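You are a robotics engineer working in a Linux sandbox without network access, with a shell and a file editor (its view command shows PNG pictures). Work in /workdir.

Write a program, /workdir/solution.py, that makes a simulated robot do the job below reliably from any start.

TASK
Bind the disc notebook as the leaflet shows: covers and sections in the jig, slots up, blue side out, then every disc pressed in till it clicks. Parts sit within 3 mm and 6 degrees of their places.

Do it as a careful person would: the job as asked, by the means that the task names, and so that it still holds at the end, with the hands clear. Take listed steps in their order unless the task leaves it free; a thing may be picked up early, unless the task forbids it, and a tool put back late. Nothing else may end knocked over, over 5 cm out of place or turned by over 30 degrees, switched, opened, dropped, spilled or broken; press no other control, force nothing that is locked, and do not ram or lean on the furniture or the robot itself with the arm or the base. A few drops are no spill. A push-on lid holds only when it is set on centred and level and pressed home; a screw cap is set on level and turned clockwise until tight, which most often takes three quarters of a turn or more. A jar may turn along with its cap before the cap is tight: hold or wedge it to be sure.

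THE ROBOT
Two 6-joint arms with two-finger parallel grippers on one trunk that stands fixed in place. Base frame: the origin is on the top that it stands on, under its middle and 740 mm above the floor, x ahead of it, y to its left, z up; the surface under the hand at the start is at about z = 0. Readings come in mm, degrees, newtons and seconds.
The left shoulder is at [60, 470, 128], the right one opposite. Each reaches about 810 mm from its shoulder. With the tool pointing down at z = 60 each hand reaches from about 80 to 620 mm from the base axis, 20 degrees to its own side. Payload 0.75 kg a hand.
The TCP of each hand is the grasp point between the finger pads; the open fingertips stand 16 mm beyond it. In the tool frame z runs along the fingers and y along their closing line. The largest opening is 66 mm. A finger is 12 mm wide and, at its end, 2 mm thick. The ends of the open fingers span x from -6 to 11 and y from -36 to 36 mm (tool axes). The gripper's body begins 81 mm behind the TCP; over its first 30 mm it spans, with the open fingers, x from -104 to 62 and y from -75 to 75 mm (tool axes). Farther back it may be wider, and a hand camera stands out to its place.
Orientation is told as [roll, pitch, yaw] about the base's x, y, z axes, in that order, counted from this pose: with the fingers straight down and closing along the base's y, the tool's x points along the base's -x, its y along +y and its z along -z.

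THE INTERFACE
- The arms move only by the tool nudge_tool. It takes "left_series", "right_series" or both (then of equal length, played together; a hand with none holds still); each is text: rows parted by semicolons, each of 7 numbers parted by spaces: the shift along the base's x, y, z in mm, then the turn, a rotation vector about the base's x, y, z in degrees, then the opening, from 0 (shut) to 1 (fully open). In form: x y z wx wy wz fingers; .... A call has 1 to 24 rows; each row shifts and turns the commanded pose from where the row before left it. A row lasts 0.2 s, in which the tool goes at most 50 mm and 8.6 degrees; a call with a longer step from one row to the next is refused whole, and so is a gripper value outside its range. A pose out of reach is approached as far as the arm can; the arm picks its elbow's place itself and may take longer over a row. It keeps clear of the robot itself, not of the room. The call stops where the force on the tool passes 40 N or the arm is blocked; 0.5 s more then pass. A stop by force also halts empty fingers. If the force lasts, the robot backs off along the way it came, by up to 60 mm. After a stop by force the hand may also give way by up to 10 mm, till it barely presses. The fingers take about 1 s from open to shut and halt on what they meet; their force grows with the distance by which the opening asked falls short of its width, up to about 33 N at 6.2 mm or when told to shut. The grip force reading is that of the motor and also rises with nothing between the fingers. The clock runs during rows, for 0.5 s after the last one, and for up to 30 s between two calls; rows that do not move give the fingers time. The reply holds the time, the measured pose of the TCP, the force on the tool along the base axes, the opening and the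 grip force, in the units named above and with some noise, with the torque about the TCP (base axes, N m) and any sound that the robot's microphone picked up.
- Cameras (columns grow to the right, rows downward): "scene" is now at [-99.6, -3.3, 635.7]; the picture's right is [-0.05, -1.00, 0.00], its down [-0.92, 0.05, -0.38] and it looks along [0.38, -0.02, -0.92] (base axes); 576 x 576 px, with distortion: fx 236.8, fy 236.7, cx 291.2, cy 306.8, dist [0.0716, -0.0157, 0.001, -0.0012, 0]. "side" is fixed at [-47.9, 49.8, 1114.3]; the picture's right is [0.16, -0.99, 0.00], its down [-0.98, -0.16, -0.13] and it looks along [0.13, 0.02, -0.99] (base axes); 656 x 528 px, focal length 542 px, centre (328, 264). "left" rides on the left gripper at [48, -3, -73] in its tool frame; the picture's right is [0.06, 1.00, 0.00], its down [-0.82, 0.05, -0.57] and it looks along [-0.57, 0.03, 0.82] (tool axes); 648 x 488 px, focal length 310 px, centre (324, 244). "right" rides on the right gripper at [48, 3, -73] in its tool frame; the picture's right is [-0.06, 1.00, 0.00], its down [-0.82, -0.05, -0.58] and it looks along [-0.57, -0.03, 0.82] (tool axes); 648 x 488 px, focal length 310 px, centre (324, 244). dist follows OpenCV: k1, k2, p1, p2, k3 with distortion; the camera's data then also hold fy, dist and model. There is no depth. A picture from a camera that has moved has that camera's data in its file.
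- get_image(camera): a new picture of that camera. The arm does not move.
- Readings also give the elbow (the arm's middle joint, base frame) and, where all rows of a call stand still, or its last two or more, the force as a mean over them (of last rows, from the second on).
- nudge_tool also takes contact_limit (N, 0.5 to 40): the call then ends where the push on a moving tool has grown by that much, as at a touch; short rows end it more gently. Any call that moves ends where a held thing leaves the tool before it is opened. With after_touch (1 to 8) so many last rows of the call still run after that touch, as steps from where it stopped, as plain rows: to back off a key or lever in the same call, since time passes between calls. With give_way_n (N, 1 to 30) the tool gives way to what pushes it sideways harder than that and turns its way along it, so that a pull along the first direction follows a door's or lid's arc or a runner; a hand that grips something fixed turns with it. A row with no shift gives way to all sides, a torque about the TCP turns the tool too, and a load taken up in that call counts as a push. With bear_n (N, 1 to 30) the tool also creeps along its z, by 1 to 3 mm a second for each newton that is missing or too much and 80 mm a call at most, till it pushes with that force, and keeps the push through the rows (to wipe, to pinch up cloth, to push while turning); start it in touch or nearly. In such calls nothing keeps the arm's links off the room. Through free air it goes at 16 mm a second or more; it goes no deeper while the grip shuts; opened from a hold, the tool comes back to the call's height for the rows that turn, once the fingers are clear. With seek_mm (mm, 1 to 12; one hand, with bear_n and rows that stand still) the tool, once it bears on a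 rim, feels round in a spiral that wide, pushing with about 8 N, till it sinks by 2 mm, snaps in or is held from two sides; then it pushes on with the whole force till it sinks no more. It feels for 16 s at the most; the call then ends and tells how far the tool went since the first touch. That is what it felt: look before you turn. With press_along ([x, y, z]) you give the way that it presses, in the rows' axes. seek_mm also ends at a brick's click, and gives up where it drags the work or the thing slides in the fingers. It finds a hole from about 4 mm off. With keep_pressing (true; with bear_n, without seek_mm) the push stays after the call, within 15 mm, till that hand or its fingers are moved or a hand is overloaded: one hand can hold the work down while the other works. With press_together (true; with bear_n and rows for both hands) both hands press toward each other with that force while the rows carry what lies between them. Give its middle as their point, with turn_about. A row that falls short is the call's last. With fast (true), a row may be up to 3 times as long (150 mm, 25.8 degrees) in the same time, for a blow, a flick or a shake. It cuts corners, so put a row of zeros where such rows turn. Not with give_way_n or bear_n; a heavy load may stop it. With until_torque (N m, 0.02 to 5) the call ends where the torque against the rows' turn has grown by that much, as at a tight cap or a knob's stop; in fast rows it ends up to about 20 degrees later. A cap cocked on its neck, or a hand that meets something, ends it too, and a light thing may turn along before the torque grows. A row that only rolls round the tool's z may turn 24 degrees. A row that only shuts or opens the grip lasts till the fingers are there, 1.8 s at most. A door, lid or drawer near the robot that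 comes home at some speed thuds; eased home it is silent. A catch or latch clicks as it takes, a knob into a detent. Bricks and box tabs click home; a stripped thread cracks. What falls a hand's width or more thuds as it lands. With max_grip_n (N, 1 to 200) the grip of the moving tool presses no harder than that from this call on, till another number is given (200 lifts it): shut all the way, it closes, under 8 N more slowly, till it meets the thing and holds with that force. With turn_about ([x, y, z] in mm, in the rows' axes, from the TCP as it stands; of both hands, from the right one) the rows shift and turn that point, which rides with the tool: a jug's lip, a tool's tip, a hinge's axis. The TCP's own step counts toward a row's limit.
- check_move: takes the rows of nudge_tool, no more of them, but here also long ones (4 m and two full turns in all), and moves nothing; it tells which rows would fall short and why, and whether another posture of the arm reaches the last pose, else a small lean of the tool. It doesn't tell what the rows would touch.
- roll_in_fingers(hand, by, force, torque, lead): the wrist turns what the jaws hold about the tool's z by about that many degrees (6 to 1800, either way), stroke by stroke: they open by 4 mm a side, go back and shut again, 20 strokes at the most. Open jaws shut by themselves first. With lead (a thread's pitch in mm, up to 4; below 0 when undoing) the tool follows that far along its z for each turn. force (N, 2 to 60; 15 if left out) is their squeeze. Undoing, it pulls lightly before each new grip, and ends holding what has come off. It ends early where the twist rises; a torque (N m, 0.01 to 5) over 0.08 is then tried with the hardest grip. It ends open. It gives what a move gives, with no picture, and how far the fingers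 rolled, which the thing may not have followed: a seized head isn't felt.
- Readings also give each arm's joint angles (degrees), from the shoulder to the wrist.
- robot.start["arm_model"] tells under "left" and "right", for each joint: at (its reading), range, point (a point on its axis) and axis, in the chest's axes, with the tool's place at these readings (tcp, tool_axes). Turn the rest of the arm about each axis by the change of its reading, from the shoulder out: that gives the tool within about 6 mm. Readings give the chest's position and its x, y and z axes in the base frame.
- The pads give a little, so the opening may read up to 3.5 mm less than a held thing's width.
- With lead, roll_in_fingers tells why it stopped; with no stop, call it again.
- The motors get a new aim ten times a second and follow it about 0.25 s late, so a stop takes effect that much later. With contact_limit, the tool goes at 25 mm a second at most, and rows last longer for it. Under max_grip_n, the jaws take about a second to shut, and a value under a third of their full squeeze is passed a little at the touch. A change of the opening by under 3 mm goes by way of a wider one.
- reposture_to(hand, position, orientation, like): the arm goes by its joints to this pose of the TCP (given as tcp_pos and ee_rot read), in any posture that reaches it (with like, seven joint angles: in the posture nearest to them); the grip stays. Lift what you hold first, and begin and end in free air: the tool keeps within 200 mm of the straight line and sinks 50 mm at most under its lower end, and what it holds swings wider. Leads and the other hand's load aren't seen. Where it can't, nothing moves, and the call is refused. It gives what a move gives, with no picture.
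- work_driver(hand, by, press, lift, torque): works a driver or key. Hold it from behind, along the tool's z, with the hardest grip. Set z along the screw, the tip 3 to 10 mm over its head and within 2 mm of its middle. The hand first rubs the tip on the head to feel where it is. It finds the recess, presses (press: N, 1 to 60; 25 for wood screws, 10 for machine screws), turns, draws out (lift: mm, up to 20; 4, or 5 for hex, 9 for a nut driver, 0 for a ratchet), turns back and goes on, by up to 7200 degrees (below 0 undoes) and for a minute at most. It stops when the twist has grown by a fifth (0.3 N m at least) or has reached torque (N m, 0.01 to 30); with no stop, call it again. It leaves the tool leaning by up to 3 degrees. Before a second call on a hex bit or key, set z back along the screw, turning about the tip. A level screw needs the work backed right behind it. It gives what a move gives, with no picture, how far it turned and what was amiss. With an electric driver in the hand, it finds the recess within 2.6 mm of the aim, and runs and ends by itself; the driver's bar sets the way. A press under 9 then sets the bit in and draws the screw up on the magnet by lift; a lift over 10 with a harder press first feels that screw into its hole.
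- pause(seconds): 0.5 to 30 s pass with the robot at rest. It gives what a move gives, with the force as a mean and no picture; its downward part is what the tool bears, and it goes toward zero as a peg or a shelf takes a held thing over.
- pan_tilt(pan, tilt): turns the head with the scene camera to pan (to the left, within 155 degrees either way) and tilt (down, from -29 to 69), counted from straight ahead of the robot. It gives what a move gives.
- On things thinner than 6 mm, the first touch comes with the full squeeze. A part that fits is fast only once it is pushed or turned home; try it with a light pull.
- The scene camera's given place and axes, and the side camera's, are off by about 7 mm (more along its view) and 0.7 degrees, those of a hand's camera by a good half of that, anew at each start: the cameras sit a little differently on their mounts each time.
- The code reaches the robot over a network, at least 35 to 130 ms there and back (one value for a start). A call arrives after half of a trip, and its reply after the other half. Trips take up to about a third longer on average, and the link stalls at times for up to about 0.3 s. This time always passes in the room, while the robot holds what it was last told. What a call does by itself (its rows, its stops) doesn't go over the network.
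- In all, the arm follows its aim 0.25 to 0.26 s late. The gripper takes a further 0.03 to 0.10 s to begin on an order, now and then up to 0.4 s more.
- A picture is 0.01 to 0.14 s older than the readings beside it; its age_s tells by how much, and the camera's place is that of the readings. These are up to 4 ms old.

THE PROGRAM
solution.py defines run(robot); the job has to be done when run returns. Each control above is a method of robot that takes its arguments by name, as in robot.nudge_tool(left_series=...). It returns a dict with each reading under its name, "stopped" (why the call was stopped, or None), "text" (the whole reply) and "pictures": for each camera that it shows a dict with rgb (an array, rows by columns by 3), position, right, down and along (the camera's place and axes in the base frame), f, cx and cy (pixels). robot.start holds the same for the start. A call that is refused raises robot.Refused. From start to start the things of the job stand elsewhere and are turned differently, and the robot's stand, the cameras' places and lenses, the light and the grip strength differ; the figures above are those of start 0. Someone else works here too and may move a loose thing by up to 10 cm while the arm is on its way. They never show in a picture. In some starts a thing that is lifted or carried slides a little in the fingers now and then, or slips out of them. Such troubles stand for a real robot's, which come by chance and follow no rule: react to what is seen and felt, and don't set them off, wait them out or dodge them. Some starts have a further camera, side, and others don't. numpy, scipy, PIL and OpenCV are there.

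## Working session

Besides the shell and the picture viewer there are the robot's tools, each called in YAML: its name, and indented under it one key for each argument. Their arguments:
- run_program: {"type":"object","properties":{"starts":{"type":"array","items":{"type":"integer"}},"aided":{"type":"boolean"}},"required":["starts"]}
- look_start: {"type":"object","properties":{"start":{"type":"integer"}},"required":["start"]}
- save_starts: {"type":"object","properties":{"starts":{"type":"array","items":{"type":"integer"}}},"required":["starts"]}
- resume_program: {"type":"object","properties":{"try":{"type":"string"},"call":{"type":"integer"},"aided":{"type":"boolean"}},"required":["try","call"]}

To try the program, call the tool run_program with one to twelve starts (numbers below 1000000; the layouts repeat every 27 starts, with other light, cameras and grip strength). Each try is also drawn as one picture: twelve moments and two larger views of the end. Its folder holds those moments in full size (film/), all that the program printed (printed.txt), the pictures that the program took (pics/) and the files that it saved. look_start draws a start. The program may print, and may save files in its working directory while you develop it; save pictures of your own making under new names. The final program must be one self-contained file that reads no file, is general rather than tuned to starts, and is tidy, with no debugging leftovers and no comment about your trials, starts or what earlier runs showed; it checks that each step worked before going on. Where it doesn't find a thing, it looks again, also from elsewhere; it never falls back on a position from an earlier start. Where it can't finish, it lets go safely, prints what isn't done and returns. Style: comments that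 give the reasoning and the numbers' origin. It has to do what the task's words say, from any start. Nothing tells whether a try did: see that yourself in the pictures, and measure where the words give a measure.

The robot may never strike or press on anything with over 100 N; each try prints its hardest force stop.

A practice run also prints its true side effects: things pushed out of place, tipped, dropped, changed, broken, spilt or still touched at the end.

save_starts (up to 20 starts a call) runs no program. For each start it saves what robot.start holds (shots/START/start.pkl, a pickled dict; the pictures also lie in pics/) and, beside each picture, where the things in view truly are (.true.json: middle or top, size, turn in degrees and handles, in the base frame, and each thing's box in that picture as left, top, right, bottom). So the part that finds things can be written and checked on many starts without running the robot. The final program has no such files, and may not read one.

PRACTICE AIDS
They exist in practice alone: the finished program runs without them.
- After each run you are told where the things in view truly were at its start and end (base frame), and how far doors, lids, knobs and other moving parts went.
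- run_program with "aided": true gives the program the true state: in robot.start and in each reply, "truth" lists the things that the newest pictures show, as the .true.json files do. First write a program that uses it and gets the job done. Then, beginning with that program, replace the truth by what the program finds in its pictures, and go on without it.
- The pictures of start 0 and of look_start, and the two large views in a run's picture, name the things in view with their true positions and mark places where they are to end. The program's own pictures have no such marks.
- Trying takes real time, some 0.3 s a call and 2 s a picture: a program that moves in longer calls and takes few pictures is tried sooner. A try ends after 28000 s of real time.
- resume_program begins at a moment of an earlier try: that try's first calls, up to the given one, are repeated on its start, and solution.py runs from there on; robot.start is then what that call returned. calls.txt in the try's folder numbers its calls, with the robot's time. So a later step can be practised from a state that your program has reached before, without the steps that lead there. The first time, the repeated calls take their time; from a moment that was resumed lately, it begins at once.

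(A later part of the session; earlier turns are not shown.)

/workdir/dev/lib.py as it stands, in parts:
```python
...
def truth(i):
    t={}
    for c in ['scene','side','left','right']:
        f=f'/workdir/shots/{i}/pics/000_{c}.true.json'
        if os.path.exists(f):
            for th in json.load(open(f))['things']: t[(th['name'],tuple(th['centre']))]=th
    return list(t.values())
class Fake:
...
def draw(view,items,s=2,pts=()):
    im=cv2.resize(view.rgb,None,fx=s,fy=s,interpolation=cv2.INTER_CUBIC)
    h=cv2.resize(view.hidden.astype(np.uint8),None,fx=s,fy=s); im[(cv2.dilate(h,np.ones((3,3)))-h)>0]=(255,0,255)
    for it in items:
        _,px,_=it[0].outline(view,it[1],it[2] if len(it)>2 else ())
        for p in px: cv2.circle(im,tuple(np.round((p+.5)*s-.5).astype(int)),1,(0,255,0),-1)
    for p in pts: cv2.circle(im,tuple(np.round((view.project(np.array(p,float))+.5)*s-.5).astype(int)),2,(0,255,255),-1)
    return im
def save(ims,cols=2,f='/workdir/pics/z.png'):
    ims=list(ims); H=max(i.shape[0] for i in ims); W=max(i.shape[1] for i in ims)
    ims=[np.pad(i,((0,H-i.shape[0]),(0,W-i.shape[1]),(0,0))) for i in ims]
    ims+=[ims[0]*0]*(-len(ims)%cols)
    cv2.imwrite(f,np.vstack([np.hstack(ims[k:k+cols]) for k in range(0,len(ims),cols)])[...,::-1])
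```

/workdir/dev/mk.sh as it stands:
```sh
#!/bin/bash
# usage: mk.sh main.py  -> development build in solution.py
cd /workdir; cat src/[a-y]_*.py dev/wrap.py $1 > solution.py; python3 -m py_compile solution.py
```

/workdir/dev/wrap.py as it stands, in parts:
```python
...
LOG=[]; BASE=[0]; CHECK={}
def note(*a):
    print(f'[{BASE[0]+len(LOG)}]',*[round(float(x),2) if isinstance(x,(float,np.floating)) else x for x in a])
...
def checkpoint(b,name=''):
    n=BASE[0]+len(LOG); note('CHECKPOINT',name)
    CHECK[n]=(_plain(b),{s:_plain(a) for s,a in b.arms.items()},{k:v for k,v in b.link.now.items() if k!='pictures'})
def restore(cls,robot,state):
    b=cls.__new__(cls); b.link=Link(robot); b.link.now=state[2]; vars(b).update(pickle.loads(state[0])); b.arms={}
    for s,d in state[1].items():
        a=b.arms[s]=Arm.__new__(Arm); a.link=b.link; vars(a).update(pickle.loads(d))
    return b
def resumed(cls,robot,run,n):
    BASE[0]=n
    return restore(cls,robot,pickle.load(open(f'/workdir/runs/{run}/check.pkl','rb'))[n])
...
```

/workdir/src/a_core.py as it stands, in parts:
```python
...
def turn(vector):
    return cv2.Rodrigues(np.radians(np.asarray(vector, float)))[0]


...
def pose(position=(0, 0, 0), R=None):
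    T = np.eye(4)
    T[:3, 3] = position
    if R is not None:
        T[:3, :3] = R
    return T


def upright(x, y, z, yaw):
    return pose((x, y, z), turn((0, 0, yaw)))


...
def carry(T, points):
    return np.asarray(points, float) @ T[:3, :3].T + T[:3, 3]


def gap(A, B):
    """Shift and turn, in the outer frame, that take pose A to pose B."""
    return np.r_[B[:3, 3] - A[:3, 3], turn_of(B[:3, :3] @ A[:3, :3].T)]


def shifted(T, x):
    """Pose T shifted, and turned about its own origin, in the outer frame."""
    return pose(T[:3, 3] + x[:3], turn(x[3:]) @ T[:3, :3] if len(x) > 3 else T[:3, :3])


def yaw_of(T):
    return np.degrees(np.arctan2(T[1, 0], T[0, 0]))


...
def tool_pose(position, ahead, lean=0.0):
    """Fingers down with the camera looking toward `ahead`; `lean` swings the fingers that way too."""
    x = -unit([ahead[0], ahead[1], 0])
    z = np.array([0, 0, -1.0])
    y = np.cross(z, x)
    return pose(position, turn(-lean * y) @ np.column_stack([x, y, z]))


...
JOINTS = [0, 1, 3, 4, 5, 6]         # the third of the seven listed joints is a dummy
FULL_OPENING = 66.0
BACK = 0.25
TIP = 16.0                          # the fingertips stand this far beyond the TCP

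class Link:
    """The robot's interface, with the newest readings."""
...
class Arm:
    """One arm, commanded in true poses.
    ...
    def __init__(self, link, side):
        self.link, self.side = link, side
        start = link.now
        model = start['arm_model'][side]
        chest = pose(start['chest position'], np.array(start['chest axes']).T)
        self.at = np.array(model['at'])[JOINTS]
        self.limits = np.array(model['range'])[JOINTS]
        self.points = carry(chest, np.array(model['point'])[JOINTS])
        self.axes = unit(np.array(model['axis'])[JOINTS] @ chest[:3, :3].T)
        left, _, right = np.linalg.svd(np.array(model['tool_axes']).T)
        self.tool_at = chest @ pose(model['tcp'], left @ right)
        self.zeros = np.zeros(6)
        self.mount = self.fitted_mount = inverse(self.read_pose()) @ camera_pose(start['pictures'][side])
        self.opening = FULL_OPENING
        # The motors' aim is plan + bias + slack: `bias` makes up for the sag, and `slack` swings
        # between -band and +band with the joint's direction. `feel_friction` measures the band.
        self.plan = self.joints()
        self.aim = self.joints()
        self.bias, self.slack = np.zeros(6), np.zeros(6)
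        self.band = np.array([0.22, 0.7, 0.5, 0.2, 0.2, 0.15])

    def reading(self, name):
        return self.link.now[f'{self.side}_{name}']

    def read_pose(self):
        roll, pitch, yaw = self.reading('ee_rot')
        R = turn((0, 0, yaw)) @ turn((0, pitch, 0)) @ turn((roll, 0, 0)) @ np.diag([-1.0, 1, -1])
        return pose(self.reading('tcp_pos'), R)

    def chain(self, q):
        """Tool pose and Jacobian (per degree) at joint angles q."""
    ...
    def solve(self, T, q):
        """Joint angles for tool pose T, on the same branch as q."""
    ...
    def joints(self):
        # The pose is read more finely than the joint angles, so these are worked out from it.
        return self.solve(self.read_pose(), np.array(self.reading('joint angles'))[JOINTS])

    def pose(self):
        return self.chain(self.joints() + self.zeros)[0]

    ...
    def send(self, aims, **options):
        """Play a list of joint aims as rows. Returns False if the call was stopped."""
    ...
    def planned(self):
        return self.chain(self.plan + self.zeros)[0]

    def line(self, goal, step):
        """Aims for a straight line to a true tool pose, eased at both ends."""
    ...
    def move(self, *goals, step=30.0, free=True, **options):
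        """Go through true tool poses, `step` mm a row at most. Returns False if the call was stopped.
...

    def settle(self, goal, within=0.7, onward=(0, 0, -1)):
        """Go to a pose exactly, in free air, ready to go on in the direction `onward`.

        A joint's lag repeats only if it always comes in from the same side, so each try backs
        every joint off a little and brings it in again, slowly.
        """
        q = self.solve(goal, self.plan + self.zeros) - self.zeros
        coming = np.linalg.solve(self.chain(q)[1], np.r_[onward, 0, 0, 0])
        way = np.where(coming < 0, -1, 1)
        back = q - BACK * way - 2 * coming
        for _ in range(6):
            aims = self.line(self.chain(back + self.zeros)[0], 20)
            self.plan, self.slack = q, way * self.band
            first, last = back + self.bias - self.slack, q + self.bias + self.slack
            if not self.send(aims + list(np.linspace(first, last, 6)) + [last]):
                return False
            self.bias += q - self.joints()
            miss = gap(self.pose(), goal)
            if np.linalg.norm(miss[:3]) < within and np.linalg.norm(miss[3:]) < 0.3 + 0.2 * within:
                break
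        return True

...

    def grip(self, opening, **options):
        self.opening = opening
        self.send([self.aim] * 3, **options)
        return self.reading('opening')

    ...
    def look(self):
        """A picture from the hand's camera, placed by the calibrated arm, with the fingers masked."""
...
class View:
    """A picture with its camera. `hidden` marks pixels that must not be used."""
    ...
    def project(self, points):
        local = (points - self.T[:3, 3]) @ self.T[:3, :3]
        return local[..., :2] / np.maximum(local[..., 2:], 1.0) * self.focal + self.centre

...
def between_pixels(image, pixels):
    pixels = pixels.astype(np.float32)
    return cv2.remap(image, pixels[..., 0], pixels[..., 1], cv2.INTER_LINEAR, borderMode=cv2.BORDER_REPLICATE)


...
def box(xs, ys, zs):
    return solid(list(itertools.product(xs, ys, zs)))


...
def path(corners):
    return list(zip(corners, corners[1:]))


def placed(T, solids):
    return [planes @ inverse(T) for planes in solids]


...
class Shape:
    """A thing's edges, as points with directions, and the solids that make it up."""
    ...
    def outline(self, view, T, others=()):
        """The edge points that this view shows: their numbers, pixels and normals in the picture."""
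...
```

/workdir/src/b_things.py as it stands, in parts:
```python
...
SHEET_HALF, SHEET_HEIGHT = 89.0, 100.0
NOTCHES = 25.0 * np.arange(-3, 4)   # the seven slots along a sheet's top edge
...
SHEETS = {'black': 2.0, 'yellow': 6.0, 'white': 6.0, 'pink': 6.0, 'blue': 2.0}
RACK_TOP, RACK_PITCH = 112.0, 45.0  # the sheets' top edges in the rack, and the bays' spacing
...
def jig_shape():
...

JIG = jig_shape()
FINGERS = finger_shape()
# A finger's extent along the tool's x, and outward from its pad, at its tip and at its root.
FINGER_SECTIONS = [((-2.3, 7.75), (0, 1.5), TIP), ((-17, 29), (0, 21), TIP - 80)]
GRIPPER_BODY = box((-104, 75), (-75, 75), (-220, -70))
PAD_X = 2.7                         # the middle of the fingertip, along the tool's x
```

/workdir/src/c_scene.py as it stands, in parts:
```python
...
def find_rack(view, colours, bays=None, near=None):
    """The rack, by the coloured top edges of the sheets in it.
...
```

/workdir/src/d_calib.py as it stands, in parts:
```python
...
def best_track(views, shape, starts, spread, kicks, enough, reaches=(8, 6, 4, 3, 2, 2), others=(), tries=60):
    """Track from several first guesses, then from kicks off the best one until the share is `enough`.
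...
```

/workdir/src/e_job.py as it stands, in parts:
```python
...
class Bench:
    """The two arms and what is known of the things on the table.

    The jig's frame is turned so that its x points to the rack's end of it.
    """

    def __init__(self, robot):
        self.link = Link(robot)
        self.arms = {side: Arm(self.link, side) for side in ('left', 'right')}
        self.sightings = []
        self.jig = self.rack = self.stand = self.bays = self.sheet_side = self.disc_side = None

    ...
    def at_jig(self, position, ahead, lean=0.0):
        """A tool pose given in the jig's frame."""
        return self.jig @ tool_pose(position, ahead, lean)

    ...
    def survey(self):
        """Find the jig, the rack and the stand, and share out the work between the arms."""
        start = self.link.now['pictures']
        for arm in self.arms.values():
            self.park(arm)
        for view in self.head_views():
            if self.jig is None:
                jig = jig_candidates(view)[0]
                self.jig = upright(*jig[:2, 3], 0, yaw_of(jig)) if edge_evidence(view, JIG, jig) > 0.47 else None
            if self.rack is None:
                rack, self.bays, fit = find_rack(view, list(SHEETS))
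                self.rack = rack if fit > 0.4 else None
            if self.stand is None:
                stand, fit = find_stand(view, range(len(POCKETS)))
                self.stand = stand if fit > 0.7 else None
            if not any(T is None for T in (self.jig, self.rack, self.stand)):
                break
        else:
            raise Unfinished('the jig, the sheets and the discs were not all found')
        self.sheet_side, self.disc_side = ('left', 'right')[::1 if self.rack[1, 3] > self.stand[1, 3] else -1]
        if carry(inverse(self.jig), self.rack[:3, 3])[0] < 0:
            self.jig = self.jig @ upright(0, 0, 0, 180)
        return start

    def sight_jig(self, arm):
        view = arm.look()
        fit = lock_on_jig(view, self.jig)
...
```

```bash
cd /workdir; cat > dev/t_fr.py <<'E'
exec(open('/workdir/dev/lib.py').read())
def load(*parts):
    st=None; log=[]
    for run in parts:
        d=pickle.load(open(f'/workdir/runs/{run}/log.pkl','rb')); base=d[2] if len(d)>2 else 0
        st=st or d[0]; log=log[:base]+d[1]
    return st,log
def series(parts,side):
    st,log=load(*parts)
    L=Link(Fake(st)); a=Arm(L,side); C=a.read_pose(); qa=a.joints(); out=[]; t=0
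    for i,(n,k,r) in enumerate(log):
        if n=='nudge_tool' and side+'_series' in k:
            rows=np.array([[float(x) for x in row.split()] for row in k[side+'_series'].split(';')]); A=[qa]
            for row in rows:
                C=shifted(C,row[:6]); qa=a.solve(C,qa); A.append(qa)
            q0=a.joints(); L.now=r; out.append(dict(i=i+1,A=np.array(A),q0=q0,q=a.joints(),raw=np.array(r[side+'_joint angles'])[JOINTS],r=r,C=C,P=a.read_pose(),dt=r['time_s']-t))
        elif 'left_tcp_pos' in r: L.now=r
        t=r.get('time_s',t)
    return a,out
E
cat > dev/t_x.py <<'E'
exec(open('/workdir/dev/t_fr.py').read())
a,S=series(['006_start0','008_start0'],'left')
for s in S:
    if 47<=s['i']<=72 or 87<=s['i']<=101:
        A=s['A']; print(s['i'],len(A)-1,'%.1f'%s['dt'],'last',A[-1]-A[-4],'lag',A[-1]-s['raw'],'q-raw',(s['q']-s['raw'])[[1,2,4]],gap(s['P'],s['C'])[:3],'%.1f'%s['raw'][2])
E
python3 dev/t_x.py
```

```text
47 11 2.7 last [ 0.98  4.59 -6.11  0.39 -0.49  0.99] lag [ 0.11  0.05 -1.06 -0.09  0.35  0.16] q-raw [-0.01  0.18 -0.13] [-0.49 -2.18  6.48] 57.5
48 8 2.2 last [ 0.64 -0.96 -0.97  0.64  0.96  0.64] lag [ 0.21 -1.50 -1.11  0.21  0.40  0.26] q-raw [-0.10  0.19 -0.09] [-3.34  0.18 20.57] 55.3
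49 8 2.2 last [-0.86  1.29  1.28 -0.86 -1.28 -0.86] lag [-0.09  0.20 -0.61 -0.39  0.40 -0.24] q-raw [-0.10  0.18 -0.09] [ 2.65 -0.30  1.41] 57.8
50 8 2.2 last [ 0.86 -1.29 -1.29  0.86  1.29  0.86] lag [ 0.11 -1.40 -1.31  0.31  0.60  0.16] q-raw [ 0.01  0.02 -0.08] [-1.84  1.08 20.77] 55.5
51 8 2.1 last [-0.86  1.29  1.28 -0.86 -1.28 -0.86] lag [-0.19  0.50 -1.11 -0.19  0.90 -0.14] q-raw [ 0.01  0.06 -0.04] [3.05 0.00 1.61] 58.3
52 10 2.6 last [ 0.18 -0.76  0.33  0.25 -0.24 -0.22] lag [ 0.19 -1.36 -0.34 -0.04  0.30 -0.39] q-raw [-0.05  0.14 -0.16] [-2.14  0.92 14.69] 63.5
53 9 2.3 last [ 0.18 -0.76  0.33  0.25 -0.25 -0.22] lag [ 0.25 -1.17 -0.64 -0.11  0.61 -0.40] q-raw [-0.10  0.18 -0.11] [-2.45  0.19 14.29] 64.5
54 9 2.4 last [ 0.18 -0.76  0.33  0.25 -0.25 -0.22] lag [ 0.23 -1.53 -0.19 -0.07  0.07 -0.46] q-raw [-0.07  0.15 -0.07] [-2.31  0.27 15.42] 63.7
55 9 2.4 last [ 0.18 -0.76  0.33  0.25 -0.24 -0.22] lag [ 0.24 -1.51 -0.01 -0.03  0.01 -0.44] q-raw [-0.02  0.06  0.00] [-2.18  0.78 14.24] 64.0
56 9 2.4 last [ 0.18 -0.76  0.33  0.25 -0.24 -0.21] lag [ 0.18 -1.34 -0.14  0.23  0.16 -0.50] q-raw [-0.03  0.14 -0.05] [-2.83  0.32 13.85] 64.4
57 9 2.3 last [ 0.18 -0.76  0.33  0.25 -0.24 -0.22] lag [ 0.16 -1.37 -0.35  0.03 -0.23 -0.47] q-raw [-0.10  0.09 -0.06] [-1.09 -1.10 14.67] 64.4
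58 5 1.6 last [-0.00  1.23  1.69  0.05 -1.82 -0.17] lag [ 0.08  0.30 -0.52 -0.22  0.20 -0.32] q-raw [-0.02 -0.02  0.00] [ 0.70 -1.17 -0.21] 67.9
59 8 2.2 last [ 0.00  0.35  1.19  0.07 -1.53 -0.16] lag [-0.02  0.26 -0.53 -0.16  0.46 -0.10] q-raw [-0.01  0.05  0.04] [ 0.63 -0.92  0.59] 73.7
60 4 1.4 last [-0.95  0.61 -1.00  0.23  0.48 -0.99] lag [-0.29  0.30 -1.35  0.07  0.55 -0.48] q-raw [ 0.03 -0.03  0.07] [ 4.03 -2.95  5.12] 72.8
61 5 1.5 last [ 0.33  0.28  1.49  0.01 -1.80  0.17] lag [ 0.22  0.19 -0.53 -0.14  0.29  0.24] q-raw [-0.03  0.09 -0.08] [-1.30 -1.90  1.21] 75.4
62 15 3.6 last [ 0.24 -0.86  0.46  0.31 -0.33 -0.28] lag [ 0.54 -1.88 -0.31  0.14  0.13 -0.40] q-raw [-0.01  0.01  0.06] [-5.61  0.57 20.31] 47.6
63 9 2.4 last [ 0.24 -0.85  0.45  0.31 -0.33 -0.28] lag [ 0.41 -1.97 -0.90 -0.02  0.27 -0.41] q-raw [-0.11  0.14 -0.15] [-4.51  0.36 24.21] 48.3
64 9 2.3 last [ 0.24 -0.86  0.46  0.31 -0.33 -0.28] lag [ 0.36 -2.18 -0.91 -0.06  0.32 -0.40] q-raw [-0.04  0.02 -0.01] [-4.34  0.93 26.30] 47.6
65 9 2.4 last [ 0.24 -0.86  0.46  0.31 -0.33 -0.28] lag [ 0.44 -2.35 -0.80  0.20  0.13 -0.42] q-raw [-0.07  0.08  0.01] [-4.84  0.49 27.66] 47.6
66 9 2.4 last [ 0.24 -0.85  0.45  0.31 -0.33 -0.28] lag [ 0.34 -2.50 -0.74  0.18 -0.08 -0.36] q-raw [-0.15  0.17 -0.09] [-4.44  0.24 28.65] 47.6
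67 9 2.4 last [ 0.24 -0.86  0.45  0.31 -0.33 -0.28] lag [ 0.27 -2.46 -0.68  0.37 -0.09 -0.44] q-raw [ 0.09 -0.08  0.01] [-4.83  0.87 28.94] 47.5
68 5 1.5 last [ 0.00 -0.24  2.32  0.02 -2.08 -0.15] lag [ 0.25 -1.66 -0.21  0.03  0.24 -0.30] q-raw [-0.12  0.17 -0.16] [-2.96  1.57 17.09] 52.2
69 8 2.2 last [-0.00  1.11  1.53  0.04 -1.64 -0.12] lag [ 0.15  0.14 -0.91 -0.13  0.63 -0.05] q-raw [-0.07  0.16 -0.11] [-0.92 -1.57  3.82] 60.5
70 4 1.4 last [-0.92  0.60 -1.03  0.23  0.50 -0.93] lag [-0.27  0.38 -1.65  0.19  0.85 -0.25] q-raw [ 0.03  0.06 -0.06] [ 3.38 -2.29  6.34] 59.5
71 5 1.7 last [ 0.32  0.25  1.81 -0.27 -1.90  0.19] lag [ 0.21  0.32 -1.25 -0.08  0.87  0.31] q-raw [-0.11  0.18 -0.17] [-1.05 -2.30  3.53] 63.2
72 14 3.4 last [ 0.18 -0.76  0.33  0.25 -0.25 -0.22] lag [ 0.15 -1.32 -0.42 -0.05  0.34 -0.16] q-raw [-0.04  0.01  0.00] [-1.91  1.25 14.24] 63.7
87 15 3.6 last [ 0.18 -0.77  0.34  0.25 -0.25 -0.22] lag [-0.04 -1.42 -0.21  0.14  0.13 -0.47] q-raw [-0.08  0.04 -0.02] [-0.70  1.32 13.91] 60.2
88 9 2.4 last [ 0.18 -0.77  0.34  0.25 -0.25 -0.22] lag [ 0.03 -1.28 -0.51  0.32  0.30 -0.44] q-raw [-0.09  0.07 -0.03] [-1.69  0.29 14.56] 61.1
89 9 2.3 last [ 0.18 -0.77  0.34  0.25 -0.25 -0.22] lag [ 0.04 -1.24 -0.54  0.06  0.37 -0.43] q-raw [ 0.02 -0.03  0.05] [-0.92  0.89 14.63] 60.8
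90 9 2.4 last [ 0.18 -0.77  0.34  0.25 -0.25 -0.22] lag [-0.05 -1.50 -0.17  0.36 -0.13 -0.50] q-raw [-0.02  0.14 -0.12] [-1.04  0.56 15.88] 60.5
91 9 2.4 last [ 0.18 -0.77  0.34  0.25 -0.25 -0.22] lag [-0.00 -1.03 -0.66  0.19  0.44 -0.36] q-raw [-0.07  0.18 -0.17] [-0.48  0.57 13.75] 61.2
92 9 2.4 last [ 0.18 -0.77  0.34  0.25 -0.25 -0.22] lag [ 0.06 -1.21 -0.40  0.32  0.15 -0.40] q-raw [-0.04  0.08 -0.10] [-1.49  0.40 13.80] 60.4
93 5 1.5 last [-0.00  0.37  1.84  0.04 -1.88 -0.16] lag [ 0.05 -0.88 -0.73  0.16  0.60 -0.22] q-raw [ 0.03 -0.03 -0.01] [-0.55  0.26 12.40] 64.9
94 8 2.2 last [-0.00  0.28  1.29  0.06 -1.57 -0.15] lag [-0.05  0.44 -0.55  0.08  0.28 -0.37] q-raw [-0.00  0.05 -0.01] [ 0.40 -1.45 -0.73] 71.0
95 4 1.4 last [-0.95  0.60 -0.99  0.24  0.47 -0.98] lag [-0.53  0.46 -1.65  0.41  0.57 -0.54] q-raw [-0.01  0.09 -0.17] [ 4.86 -3.47  5.60] 70.4
96 5 1.6 last [ 0.33  0.21  1.59 -0.09 -1.83  0.17] lag [ 0.18  0.62 -1.02 -0.19  0.65  0.20] q-raw [-0.02  0.15 -0.06] [-0.34 -2.75  0.34] 73.4
97 14 3.4 last [ 0.24 -0.83  0.40  0.31 -0.31 -0.28] lag [ 0.05 -1.25 -0.36  0.31  0.08 -0.37] q-raw [ 0.06 -0.05 -0.01] [-1.51  0.57 14.16] 60.0
98 5 1.6 last [-0.00  0.32  1.85  0.04 -1.88 -0.16] lag [ 0.07 -1.10 -0.35  0.11  0.32 -0.20] q-raw [-0.03  0.06 -0.00] [-1.12  0.27 12.41] 64.0
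99 8 2.1 last [-0.00  0.28  1.29  0.05 -1.57 -0.14] lag [-0.13  0.55 -0.86  0.02  0.81 -0.42] q-raw [-0.01  0.09 -0.03] [ 1.10 -0.84 -0.27] 70.8
100 4 1.4 last [-0.95  0.58 -0.97  0.24  0.46 -0.98] lag [-0.50  0.35 -1.52 -0.05  0.68 -0.40] q-raw [-0.10  0.15 -0.12] [ 5.87 -2.61  5.17] 69.8
101 5 1.6 last [ 0.33  0.22  1.58 -0.12 -1.82  0.18] lag [-0.09  0.32 -0.42  0.09  0.27 -0.05] q-raw [-0.01  0.15 -0.08] [ 1.12 -0.99  0.09] 72.3
```

```bash
cd /workdir; cat > dev/t_x.py <<'E'
exec(open('/workdir/dev/t_fr.py').read())
for side,parts in (('left',[['005_start0'],['006_start0'],['006_start0','007_start0'],['006_start0','008_start0']]),('right',[['005_start0'],['006_start0','008_start0']])):
  for p in parts:
    a,S=series(p,side); X=[];Y=[];Js=[];D=[]
    for s in S:
        if len(p)>1 and s['i']<=46: continue
        A=s['A']; d=A[-1]-A[0]; dq=s['q']-s['q0']; dl=A[-1]-A[max(-4,-len(A))]
        if abs(s['P'][1,3]+47)>130 or 62<=s['i']<=68 and '008' in p[-1]: continue
        m=(np.abs(dq)>0.35)&(np.sign(dq)==np.sign(d))&((np.sign(dl)==np.sign(d))|(np.abs(dl)<1e-3))
        if m[[1,2,4]].all():
            X.append(np.r_[1,np.sign(dq)[[1,2,4]]]); Y.append((A[-1]-s['q'])[[1,2,4]]); Js.append(a.chain(s['q'])[1][:,[1,2,4]]); D.append(s['q'][[1,2]])
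    X,Y,Js,D=map(np.array,(X,Y,Js,D))
    if len(X)<8: continue
    X2=np.c_[X,(D-D.mean(0))/10]
    M=np.linalg.lstsq(X2,Y,rcond=1e-3)[0]; R=Y-X2@M
    from collections import Counter
    print(side,p,len(X),dict(Counter(''.join('+' if v>0 else '-' for v in x[1:]) for x in X))); print(M.T,'res',R.std(0),np.einsum('nij,nj->ni',Js,R).std(0)[:4])
E
python3 dev/t_x.py
```

```text
left ['005_start0'] 37 {'+--': 3, '+-+': 17, '-+-': 12, '-++': 2, '--+': 2, '++-': 1}
[[-0.44  0.56 -0.12 -0.02  0.02  0.13]
 [-0.68  0.10  0.49  0.03 -0.30 -0.22]
 [ 0.28 -0.05 -0.04  0.07  0.08  0.09]] res [0.13 0.25 0.19] [0.20 0.57 0.54 0.13]
left ['006_start0'] 19 {'-+-': 9, '+-+': 10}
[[-0.42  0.24 -0.24  0.24  0.30  0.23]
 [-1.04 -0.14  0.14 -0.14 -0.90 -0.46]
 [ 0.55  0.04 -0.04  0.04  0.83  0.40]] res [0.18 0.31 0.22] [0.16 0.48 0.32 0.11]
left ['006_start0', '007_start0'] 25 {'+-+': 10, '-+-': 11, '--+': 2, '-++': 1, '+++': 1}
[[-0.35  0.99 -0.05 -0.30 -3.15 -0.22]
 [-1.19  0.10  0.83  0.16 -2.55 -5.35]
 [ 0.59 -0.04 -0.22 -0.01  1.89  2.82]] res [0.20 0.21 0.15] [0.16 0.55 0.91 0.10]
left ['006_start0', '008_start0'] 33 {'+--': 1, '--+': 2, '++-': 17, '-+-': 4, '+-+': 9}
[[-0.34  0.77  0.16  0.14 -0.04  0.06]
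 [-1.15 -0.13  0.13 -0.25  0.03  0.07]
 [ 0.59  0.08  0.13  0.18 -0.12 -0.10]] res [0.14 0.20 0.19] [0.14 0.44 0.70 0.12]
right ['005_start0'] 19 {'++-': 3, '-+-': 4, '--+': 4, '+-+': 5, '-++': 2, '+--': 1}
[[-0.34  0.57 -0.01  0.01  0.07  0.18]
 [-0.60 -0.02  0.35 -0.05 -0.28 -0.13]
 [ 0.04 -0.02  0.06  0.19  0.30  0.09]] res [0.10 0.12 0.17] [0.13 0.32 0.70 0.14]
right ['006_start0', '008_start0'] 35 {'--+': 2, '++-': 24, '+-+': 9}
[[-0.35  0.71 -0.00  0.00  0.11  0.22]
 [-0.61 -0.15  0.22 -0.22 -0.01 -0.31]
 [ 0.02  0.19 -0.04  0.04 -0.31  0.08]] res [0.12 0.18 0.22] [0.17 0.47 0.68 0.11]
```

```bash
cd /workdir; python3 - <<'E'
s=open('src/a_core.py').read()
old=s[s.index("    def settle(self"):s.index("    def grip(self")]
s=s.replace(old,'''    def settle(self, goal, within=0.7):
        """Go to a pose exactly, in free air, ready to go on downward.

        A joint's lag repeats only if it always comes in from the same side, so each try backs
        every joint off by a quarter degree and brings it in again, slowly. Height may be three
        times as far off as `within`.
        """
        q = self.solve(goal, self.plan + self.zeros) - self.zeros
        down = np.linalg.solve(self.chain(q)[1], [0, 0, -1, 0, 0, 0])
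        way = np.where(down < 0, -1, 1)
        back = q - 0.25 * way - 2 * down
        for gain in (1.0, 0.6, 0.5, 0.5, 0.5, 0.5):
            aims = self.line(self.chain(back + self.zeros)[0], 20)
            self.plan, self.slack = q, way * self.band
            first, last = back + self.bias - self.slack, q + self.bias + self.slack
            if not self.send(aims + list(np.linspace(first, last, 6)) + [last]):
                return False
            miss = gap(self.pose(), goal)
            if np.linalg.norm(miss[:3] * (1, 1, 1 / 3)) < within and np.linalg.norm(miss[3:]) < 0.3 + 0.3 * within:
                break
            self.bias += gain * (q - self.joints())
        return True

''')
s=s.replace("BACK = 0.25\n","")
s=s.replace("with the joint's direction. `feel_friction` measures the band.","with the joint's direction. The bands are half the difference\n        # in lag between slow moves there and back.")
s=s.replace("[0.22, 0.7, 0.5, 0.2, 0.2, 0.15]","[0.25, 0.68, 0.42, 0.18, 0.16, 0.16]")
open('src/a_core.py','w').write(s)
E
cat >> dev/lib.py <<'E'
def load(*parts):
    st=None; log=[]
    for run in parts:
        d=pickle.load(open(f'/workdir/runs/{run}/log.pkl','rb')); base=d[2] if len(d)>2 else 0
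        st=st or d[0]; log=log[:base]+d[1]
    return st,log
exec(open('/workdir/dev/wrap.py').read())
def state(run,n,cls=None):
    return restore(cls or Bench,Fake(None),pickle.load(open(f'/workdir/runs/{run}/check.pkl','rb'))[n])
def view_at(b,log,n):
    """view of call n (1-based) with the bench's calibration"""
    name,k,r=log[n-1]; b.link.now=[x[2] for x in log[:n] if 'left_tcp_pos' in x[2]][-1]
    b.link.picture=lambda c:r['pictures'][c]
    return b.arms[k['camera']].look() if k['camera'] in b.arms else View(r['pictures'][k['camera']])
def pics_of(log,first=1,cam=None): return [i+1 for i,x in enumerate(log) if x[0]=='get_image' and i+1>=first and cam in(None,x[1]['camera'])]
E
python3 - <<'E'
s=open('/workdir/dev/t_fr.py').read(); s=s.replace(s[s.index("def load"):s.index("def series")],""); open('/workdir/dev/t_fr.py','w').write(s)
E
cat > dev/t_x.py <<'E'
exec(open('/workdir/dev/lib.py').read())
b=state('006_start0',46); st,log=load('005_start0'); ims=[]
N=pics_of(log,174,'left'); print(N)
for n,c,side in ((N[2],(94,204),-1),(N[3],(140,207),-1),(N[3],(4,198),1),(N[5],(140,207),1)):
    v=view_at(b,log,n); T=upright(*c,112,94); t=3 if c[0]!=140 else 1
    X,Z=np.meshgrid(np.arange(-100,100,1/7),np.arange(10,-20,-1/7))
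    im=between_pixels(v.rgb,v.project(carry(T,np.stack([X,X*0-side*t,Z],-1))))
    for x in list(NOTCHES)+[-89,89]: cv2.line(im,(int((x+100)*7),0),(int((x+100)*7),50),(0,255,0))
    for z in(0,-5,-10): cv2.line(im,(0,(10-z)*7),(40,(10-z)*7),(0,255,0))
    ims.append(im); print(v.T[:3,3])
save(ims,1)
E
python3 dev/t_x.py
```

```text
[175, 177, 179, 181, 183, 185, 187, 189]
[ 46.43 274.83 200.40]
[ 92.83 277.29 199.35]
[ 92.83 277.29 199.35]
[183.26 276.57 202.19]
```

View /workdir/pics/z.png

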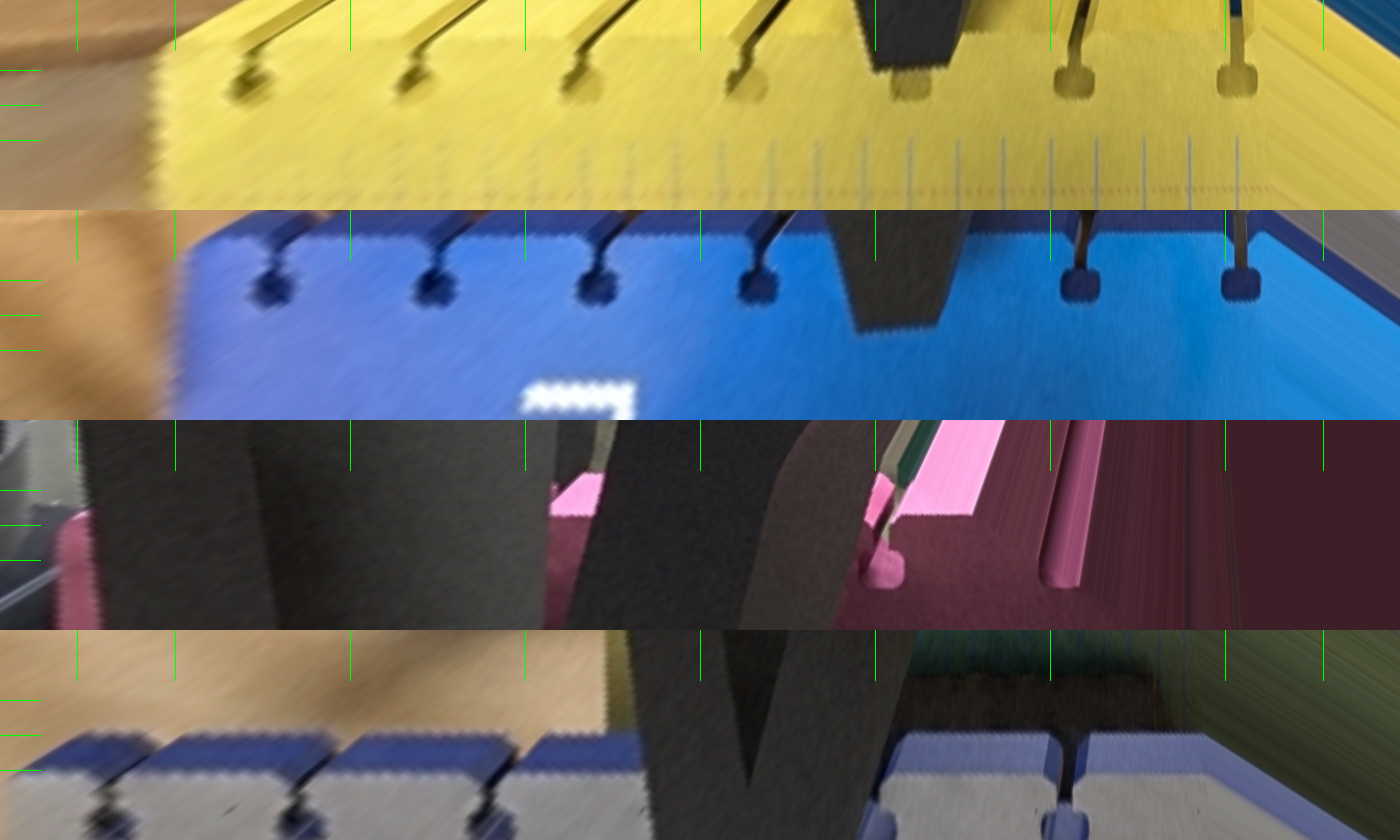

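```bash
cd /workdir; python3 - <<'E'
s=open('src/b_things.py').read()
s=s.replace('''JIG = jig_shape()
''','''def sheet_shape(thickness):
    """A sheet, from the middle of its slotted edge: x along that edge, z up."""
    half, edges = thickness / 2, []
    stops = np.r_[-SHEET_HALF, NOTCHES, SHEET_HALF]
    for y in (half, -half):
        edges += [[(a + 1, y, 0), (b - 1, y, 0)] for a, b in zip(stops, stops[1:])]
        edges += path([(-SHEET_HALF, y, -3), (-SHEET_HALF, y, -SHEET_HEIGHT), (SHEET_HALF, y, -SHEET_HEIGHT),
                       (SHEET_HALF, y, -3)])
    return Shape(edges, [box((-SHEET_HALF, SHEET_HALF), (-half, half), (-SHEET_HEIGHT, 0))], spacing=3.0)


JIG = jig_shape()
SHEET = {colour: sheet_shape(thickness) for colour, thickness in SHEETS.items()}
RACK_BODY = box((-95, 95), (-112, 112), (0, 44))
''')
open('src/b_things.py','w').write(s)
E
cat > dev/t_x.py <<'E'
exec(open('/workdir/dev/lib.py').read())
print([t for t in truth(0) if 'rack' in t['name']],[t for t in truth(3) if 'rack' in t['name']])
print([(t['name'],t['centre'],t['size'],t['yaw']) for t in truth(12) if 'disc' in t['name'] and 'bind' not in t['name'] or 'rack' in t['name']])
b=state('006_start0',46); st,log=load('005_start0'); ims=[]
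for n in pics_of(log,174,'left'):
    v=view_at(b,log,n); t0=time.time()
    R,_,fit=find_rack(v,list(SHEETS),b.bays,(b.rack,24,8)); print(n,R[:2,3],yaw_of(R),fit,time.time()-t0)
    P={c:R@pose((0,RACK_PITCH*b.bays[c],RACK_TOP)) for c in SHEETS}; items=[]
    for c in SHEETS:
        others=placed(R,[RACK_BODY])+[s for k in SHEETS if k!=c for s in placed(P[k],SHEET[k].solids)]
        f=best_track([v],SHEET[c],[P[c]],(4,4,2,2,1,2),(3,3,1,1,0.3,1),0.8,others=others,tries=10)
        print('   ',c,f.T[:3,3],'%.1f'%yaw_of(f.T),'%.2f'%f.share,len(SHEET[c].outline(v,f.T,others)[0])); items.append((SHEET[c],f.T,others))
    ims.append(draw(v,items,1))
    if len(ims)==4: break
save(ims)
E
python3 dev/t_x.py
```

```text
[] [{'name': 'sheet rack', 'centre': [191.0, 229.0, 21.0], 'size': [140.0, 230.0, 42.0], 'yaw': -67.0, 'tilt': 0, 'foot_top_z': [0.0, 42.0]}]
[('disc stand', [127.0, 302.0, 11.0], [170.0, 124.0, 22.0], 89.0), ('sheet rack', [103.0, -239.0, 21.0], [140.0, 230.0, 42.0], 97.0)]
175 [ 97.80 207.40] 94.05 0.5873324680554739 0.12174177169799805
    black [ 49.64 203.80 112.91] 93.9 0.72 151
    yellow [ 96.48 207.74 113.26] 93.9 0.99 166
    white [184.94 214.68 112.69] 93.8 0.81 140
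    pink [  6.88 200.54 111.40] 93.9 1.00 106
    blue [143.26 210.28 112.74] 93.8 0.81 166
177 [ 97.20 211.00] 93.85000000000001 0.6963076582490403 0.0832977294921875
    black [ 49.26 203.55 114.26] 93.8 0.74 168
    yellow [ 95.80 208.26 113.06] 93.9 0.81 166
    white [184.81 212.99 112.10] 93.4 0.69 72
    pink [  7.24 199.92 112.17] 94.0 1.00 148
    blue [142.70 209.35 112.74] 93.7 0.88 123
179 [ 95.40 200.80] 95.05 0.6196392546306799 0.07979989051818848
    black [ 47.21 197.80 111.40] 93.9 0.75 119
    yellow [ 96.57 204.35 111.71] 94.1 0.82 101
    white [185.05 208.72 112.00] 95.0 0.00 0
    pink [  7.33 198.50 112.04] 93.7 0.96 89
    blue [139.16 209.21 111.31] 96.5 0.58 55
181 [ 96.20 200.60] 95.45 0.5103177780161302 0.08603405952453613
    black [ 47.67 203.58 110.99] 95.0 0.62 84
    yellow [ 96.81 200.67 113.05] 93.9 0.95 118
    white [185.87 210.99 111.26] 94.5 0.84 51
    pink [  5.85 197.59 110.81] 93.1 1.00 5
    blue [143.43 205.87 108.09] 94.7 0.64 100
```

View /workdir/pics/z.png

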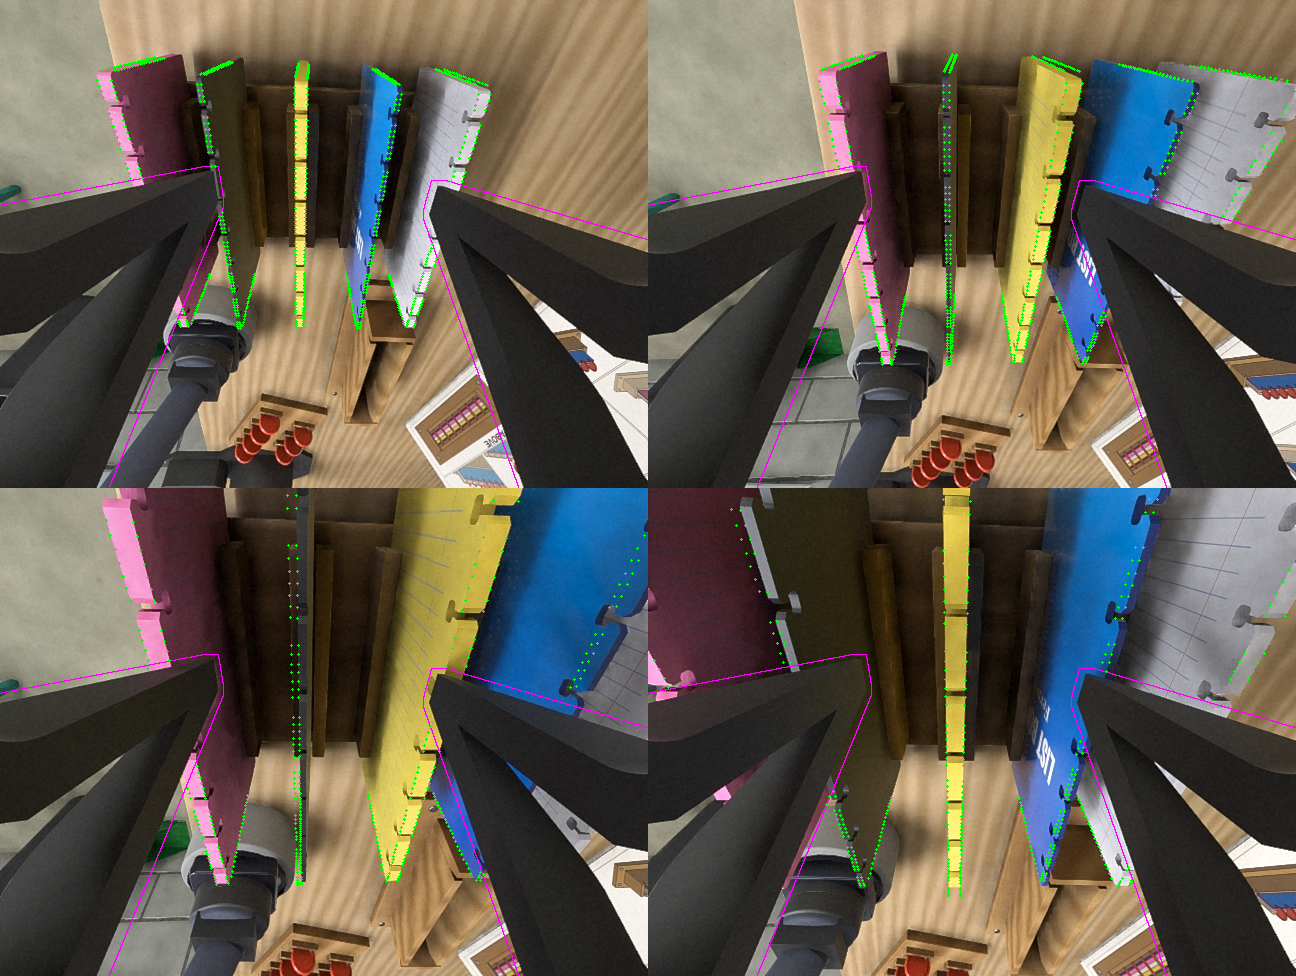

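```bash
cd /workdir; sed -i 's/RACK_BODY = box((-95, 95), (-112, 112), (0, 44))/RACK_BODY = box((-70, 70), (-115, 115), (0, 42))/; s/((-17, 29), (0, 21), TIP - 80)/((-25, 29), (0, 21), TIP - 80)/' src/b_things.py
python3 - <<'E'
s=open('/workdir/src/e_job.py').read()
s=s.replace('''        self.sheet_side, self.disc_side = ('left',''','''        self.sheet_side, self.disc_side = ('left',''')
s=s.replace('''            self.jig = self.jig @ upright(0, 0, 0, 180)
''','''            self.jig = self.jig @ upright(0, 0, 0, 180)
        if self.rack[:3, 0] @ self.jig[:3, 0] < 0:
            self.rack = self.rack @ upright(0, 0, 0, 180)
            self.bays = {colour: -bay for colour, bay in self.bays.items()}
''')
s=s.replace("The jig's frame is turned so that its x points to the rack's end of it.","The jig's frame is turned so that its x points to the rack's end of it, and the rack's x points\n    the same way.")
open('/workdir/src/e_job.py','w').write(s)
E
cat > dev/m1.py <<'E'
def locate(b,c,left):
    a=b.sheet_arm; views=[]
    for side in (18,-18):
        S=b.rack@pose((0,RACK_PITCH*b.bays[c],0))
        a.move(S@tool_pose((60,side,195),(-1,0))); views.append(a.look())
        b.rack,_,fit=find_rack(views[-1],left,b.bays,(b.rack,24,8)); note('rack',b.rack[:2,3],yaw_of(b.rack),fit)
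    P={k:b.rack@pose((0,RACK_PITCH*b.bays[k],RACK_TOP)) for k in left}
    others=placed(b.rack,[RACK_BODY])+[s for k in left if k!=c for s in placed(P[k],SHEET[k].solids)]
    f=best_track(views,SHEET[c],[P[c]],(4,4,2,2,1,2),(3,3,1,1,0.3,1),0.85,others=others,tries=15)
    note(c,f.T[:3,3],yaw_of(f.T),gap(upright(0,0,0,yaw_of(f.T)),f.T)[3:],f.share)
    return f.T
def tr(b,name):
    for t in LOG[-1][2].get('truth',[]):
        if name in t['name']: note('   truth',t['name'],t['centre'],t['yaw'],t['tilt'],t['foot_top_z'])
def main(robot):
    b=resumed(Bench,robot,'006_start0',46)
    for a in b.arms.values(): a.plan=a.joints(); a.slack=np.zeros(6); a.bias=a.aim-a.plan; a.band=np.array([0.25, 0.68, 0.42, 0.18, 0.16, 0.16])
    if b.rack[:3,0]@b.jig[:3,0]<0: b.rack=b.rack@upright(0,0,0,180); b.bays={c:-v for c,v in b.bays.items()}
    a,o=b.sheet_arm,b.disc_arm
    o.move(b.at_jig((-200,150,230),(200,-150),10),b.at_jig((-200,150,115),(200,-150),27)); note(gap(o.planned(),o.pose()),o.joints()); o.look()
    left=list(SHEETS); S=0; LEAN=15
    for c in list(SHEETS):
        t=SHEETS[c]; T=locate(b,c,left); T=upright(*T[:3,3],yaw_of(T)); depth=15
        def G(x=0,y=0,z=0): return pose((x,y,z))@tool_pose((0,0,-depth),(-1,0),LEAN)@pose((-PAD_X,0,-TIP))
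        a.opening=36
        a.move(T@G(z=60)); a.settle(T@G(z=28),1.0); a.move(T@G(),step=10); note('at',gap(T@G(),a.pose()))
        note('grip',a.grip(0),a.reading('grip_force')); note(a.grip(0),a.reading('grip_force'))
        a.move(T@G(z=50),T@G(z=112),step=20); left.remove(c)
        def H(y,z,tilt=0): return b.jig@pose((0,y,z),turn((tilt,0,0)))@pose((0,0,100))@G()
        front=-12.4+S+t/2
        y0=front+(12 if S else 8)
        a.move(H(y0,124),step=25); a.settle(H(y0,120)); o.look(); tr(b,c); a.look()
        a.move(H(y0,72),step=12); o.look()
        y1=min(front+4,11.5-t/2+1.5)
        a.settle(H(y1,70)); o.look()
        zr=8+(depth+3 if S else 2)
        a.move(H(y1,45),step=6,free=False,contact_limit=15); note('F',a.reading('contact_force'),gap(H(y1,45),a.pose()))
        a.move(H(y1,zr),step=6,free=False,contact_limit=15); note('F',a.reading('contact_force'),gap(H(y1,zr),a.pose()))
        g=H(front+(1 if S else 2.5),zr,1 if S else 3)
        a.move(g,step=2,free=False); note('F',a.reading('contact_force'),gap(g,a.pose())); o.look()
        a.grip(t+5); o.look(); tr(b,c)
        a.move(pose((0,0,25))@g,step=8); a.opening=66; a.move(pose((0,0,100))@g); o.look(); tr(b,'cover'); tr(b,'section')
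        S+=t; checkpoint(b,c)
    a.move(b.at_jig((85,0,190),(-1,0))); a.look()
    checkpoint(b,'sheets')
E
dev/mk.sh dev/m1.py
```

```text
(no output)
```

resume_program:
  try: "006_start0"
  call: 46
  aided: true

```text
start 0: the program ran to its end; ended at 330 s after 166 calls; force stops 0; side effects: none; picture: runs/009_start0/film.png
truly, at the start (base frame, mm): black back cover middle [48.0, 201.0, 62.0], turned -86.0 degrees; yellow leaf section middle [94.0, 204.0, 62.0], turned -86.0 degrees; white leaf section middle [184.0, 210.0, 62.0], turned -86.0 degrees; pink leaf section middle [4.0, 198.0, 62.0], turned -86.0 degrees; blue front cover middle [140.0, 207.0, 62.0], turned -86.0 degrees; binding disc middle [72.0, -222.0, 32.0], turned -111.0 degrees; binding disc middle [58.0, -259.0, 32.0], turned -111.0 degrees; binding disc middle [43.0, -296.0, 32.0], turned -111.0 degrees; binding disc middle [29.0, -334.0, 32.0], turned -111.0 degrees; binding disc middle [130.0, -266.0, 32.0], turned -111.0 degrees; binding disc middle [116.0, -303.0, 32.0], turned -111.0 degrees; binding disc middle [101.0, -340.0, 32.0], turned -111.0 degrees; disc notebook leaflet middle [472.0, -106.0, 133.0], turned -105.0 degrees; disc stand middle [82.0, -290.0, 11.0], turned -111.0 degrees; pen pot middle [560.0, 470.0, 49.0], turned -90.0 degrees; left clip middle [539.0, -453.0, 64.0], turned to -0.0 degrees (shut 0.0, open 100.0)
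truly, at the end (base frame, mm): black back cover middle [217.0, -50.0, 62.0], turned -90.0 degrees; yellow leaf section middle [213.0, -50.0, 62.0], turned -90.0 degrees; white leaf section middle [207.0, -50.0, 62.0], turned -90.0 degrees; pink leaf section middle [201.0, -50.0, 62.0], turned -90.0 degrees; blue front cover middle [195.0, -51.0, 81.0], turned -90.0 degrees; binding disc middle [72.0, -222.0, 32.0], turned -111.0 degrees; binding disc middle [58.0, -259.0, 32.0], turned -111.0 degrees; binding disc middle [43.0, -296.0, 32.0], turned -111.0 degrees; binding disc middle [29.0, -334.0, 32.0], turned -111.0 degrees; binding disc middle [130.0, -266.0, 32.0], turned -111.0 degrees; binding disc middle [116.0, -303.0, 32.0], turned -111.0 degrees; binding disc middle [101.0, -340.0, 32.0], turned -111.0 degrees; disc stand middle [82.0, -290.0, 11.0], turned -111.0 degrees; sheet rack middle [94.0, 204.0, 21.0], turned -86.0 degrees; disc notebook leaflet middle [472.0, -106.0, 133.0], turned -105.0 degrees
truly, parts that move: left clip turns from 0 (shut) to 100 (open) degrees: -0 at the start, -0 to -0 on the way, -0 at the end
 -0.28]
[137] F [-3.3, 8.8, -2.4] [-2.07  0.24  0.65  0.07 -0.14  0.02]
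[140]    truth white leaf section [200.0, -50.0, 62.0] -90.0 1 [12.0, 112.0]
[143]    truth black back cover [217.0, -50.0, 62.0] -90.0 7 [12.0, 112.0]
[143]    truth blue front cover [140.0, 207.0, 62.0] -86.0 1 [12.0, 112.0]
[143]    truth yellow leaf section [213.0, -50.0, 62.0] -90.0 7 [12.0, 112.0]
[143]    truth white leaf section [201.0, -50.0, 62.0] -90.0 0 [12.0, 112.0]
[143]    truth pink leaf section [4.0, 198.0, 62.0] -86.0 0 [12.0, 112.0]
[143] CHECKPOINT white
[145] rack [ 99.20 209.80] 93.95 0.65
[147] rack [ 95.80 198.80] 94.55 0.66
[147] pink [  7.25 199.28 112.37] 93.91 [0.16 0.29 0.00] 0.92
[151] at [0.27 0.16 0.91 0.09 0.03 0.18]
[152] grip 5.4 32.9
[153] 5.4 33.0
[158]    truth pink leaf section [187.0, -51.0, 171.0] -90.0 0 [121.0, 222.0]
[167] F [0.8, 1.1, 3.1] [ 0.10  0.53  0.62 -0.03 -0.03 -0.08]
[168] F [1.2, 0.4, 1.4] [-0.10  0.75  0.15 -0.13 -0.02 -0.19]
[169] F [-2.8, 6.4, -0.4] [-1.93  0.00  0.23  0.35  0.26 -0.38]
[172]    truth pink leaf section [196.0, -50.0, 62.0] -90.0 1 [12.0, 112.0]
[175]    truth black back cover [217.0, -50.0, 62.0] -90.0 6 [12.0, 112.0]
[175]    truth blue front cover [140.0, 207.0, 62.0] -86.0 1 [12.0, 112.0]
[175]    truth yellow leaf section [213.0, -50.0, 62.0] -90.0 6 [12.0, 112.0]
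[175]    truth white leaf section [207.0, -50.0, 62.0] -90.0 6 [12.0, 112.0]
[175]    truth pink leaf section [195.0, -50.0, 62.0] -90.0 0 [12.0, 112.0]
[175] CHECKPOINT pink
[177] rack [ 99.20 207.60] 93.65 0.75
[179] rack [ 97.80 212.60] 93.95 0.46
[179] blue [143.66 210.11 111.62] 93.97 [-0.07  1.90  0.00] 0.81
[184] at [-0.22  0.61 -0.87 -0.06 -0.01  0.01]
[185] grip 1.7 32.8
[186] 1.7 33.1
[193]    truth blue front cover [183.0, -52.0, 172.0] -90.0 1 [121.0, 223.0]
[202] F [1.2, 2.6, 4.1] [ 1.92  2.11  1.84  0.36 -0.01  0.03]
[203] F [1.6, 0.6, 6.4] [ 1.93  2.02  2.67  0.17 -0.11 -0.04]
[204] F [-3.8, 11.1, 1.5] [ 0.05  1.99  2.16  0.14  0.05 -0.04]
[207]    truth blue front cover [195.0, -51.0, 81.0] -90.0 1 [30.0, 131.0]
[210]    truth black back cover [217.0, -50.0, 62.0] -90.0 5 [12.0, 112.0]
[210]    truth blue front cover [195.0, -51.0, 81.0] -90.0 1 [30.0, 131.0]
[210]    truth yellow leaf section [213.0, -50.0, 62.0] -90.0 5 [12.0, 112.0]
[210]    truth white leaf section [207.0, -50.0, 62.0] -90.0 5 [12.0, 112.0]
[210]    truth pink leaf section [201.0, -50.0, 62.0] -90.0 5 [12.0, 112.0]
[210] CHECKPOINT blue
[212] CHECKPOINT sheets
```

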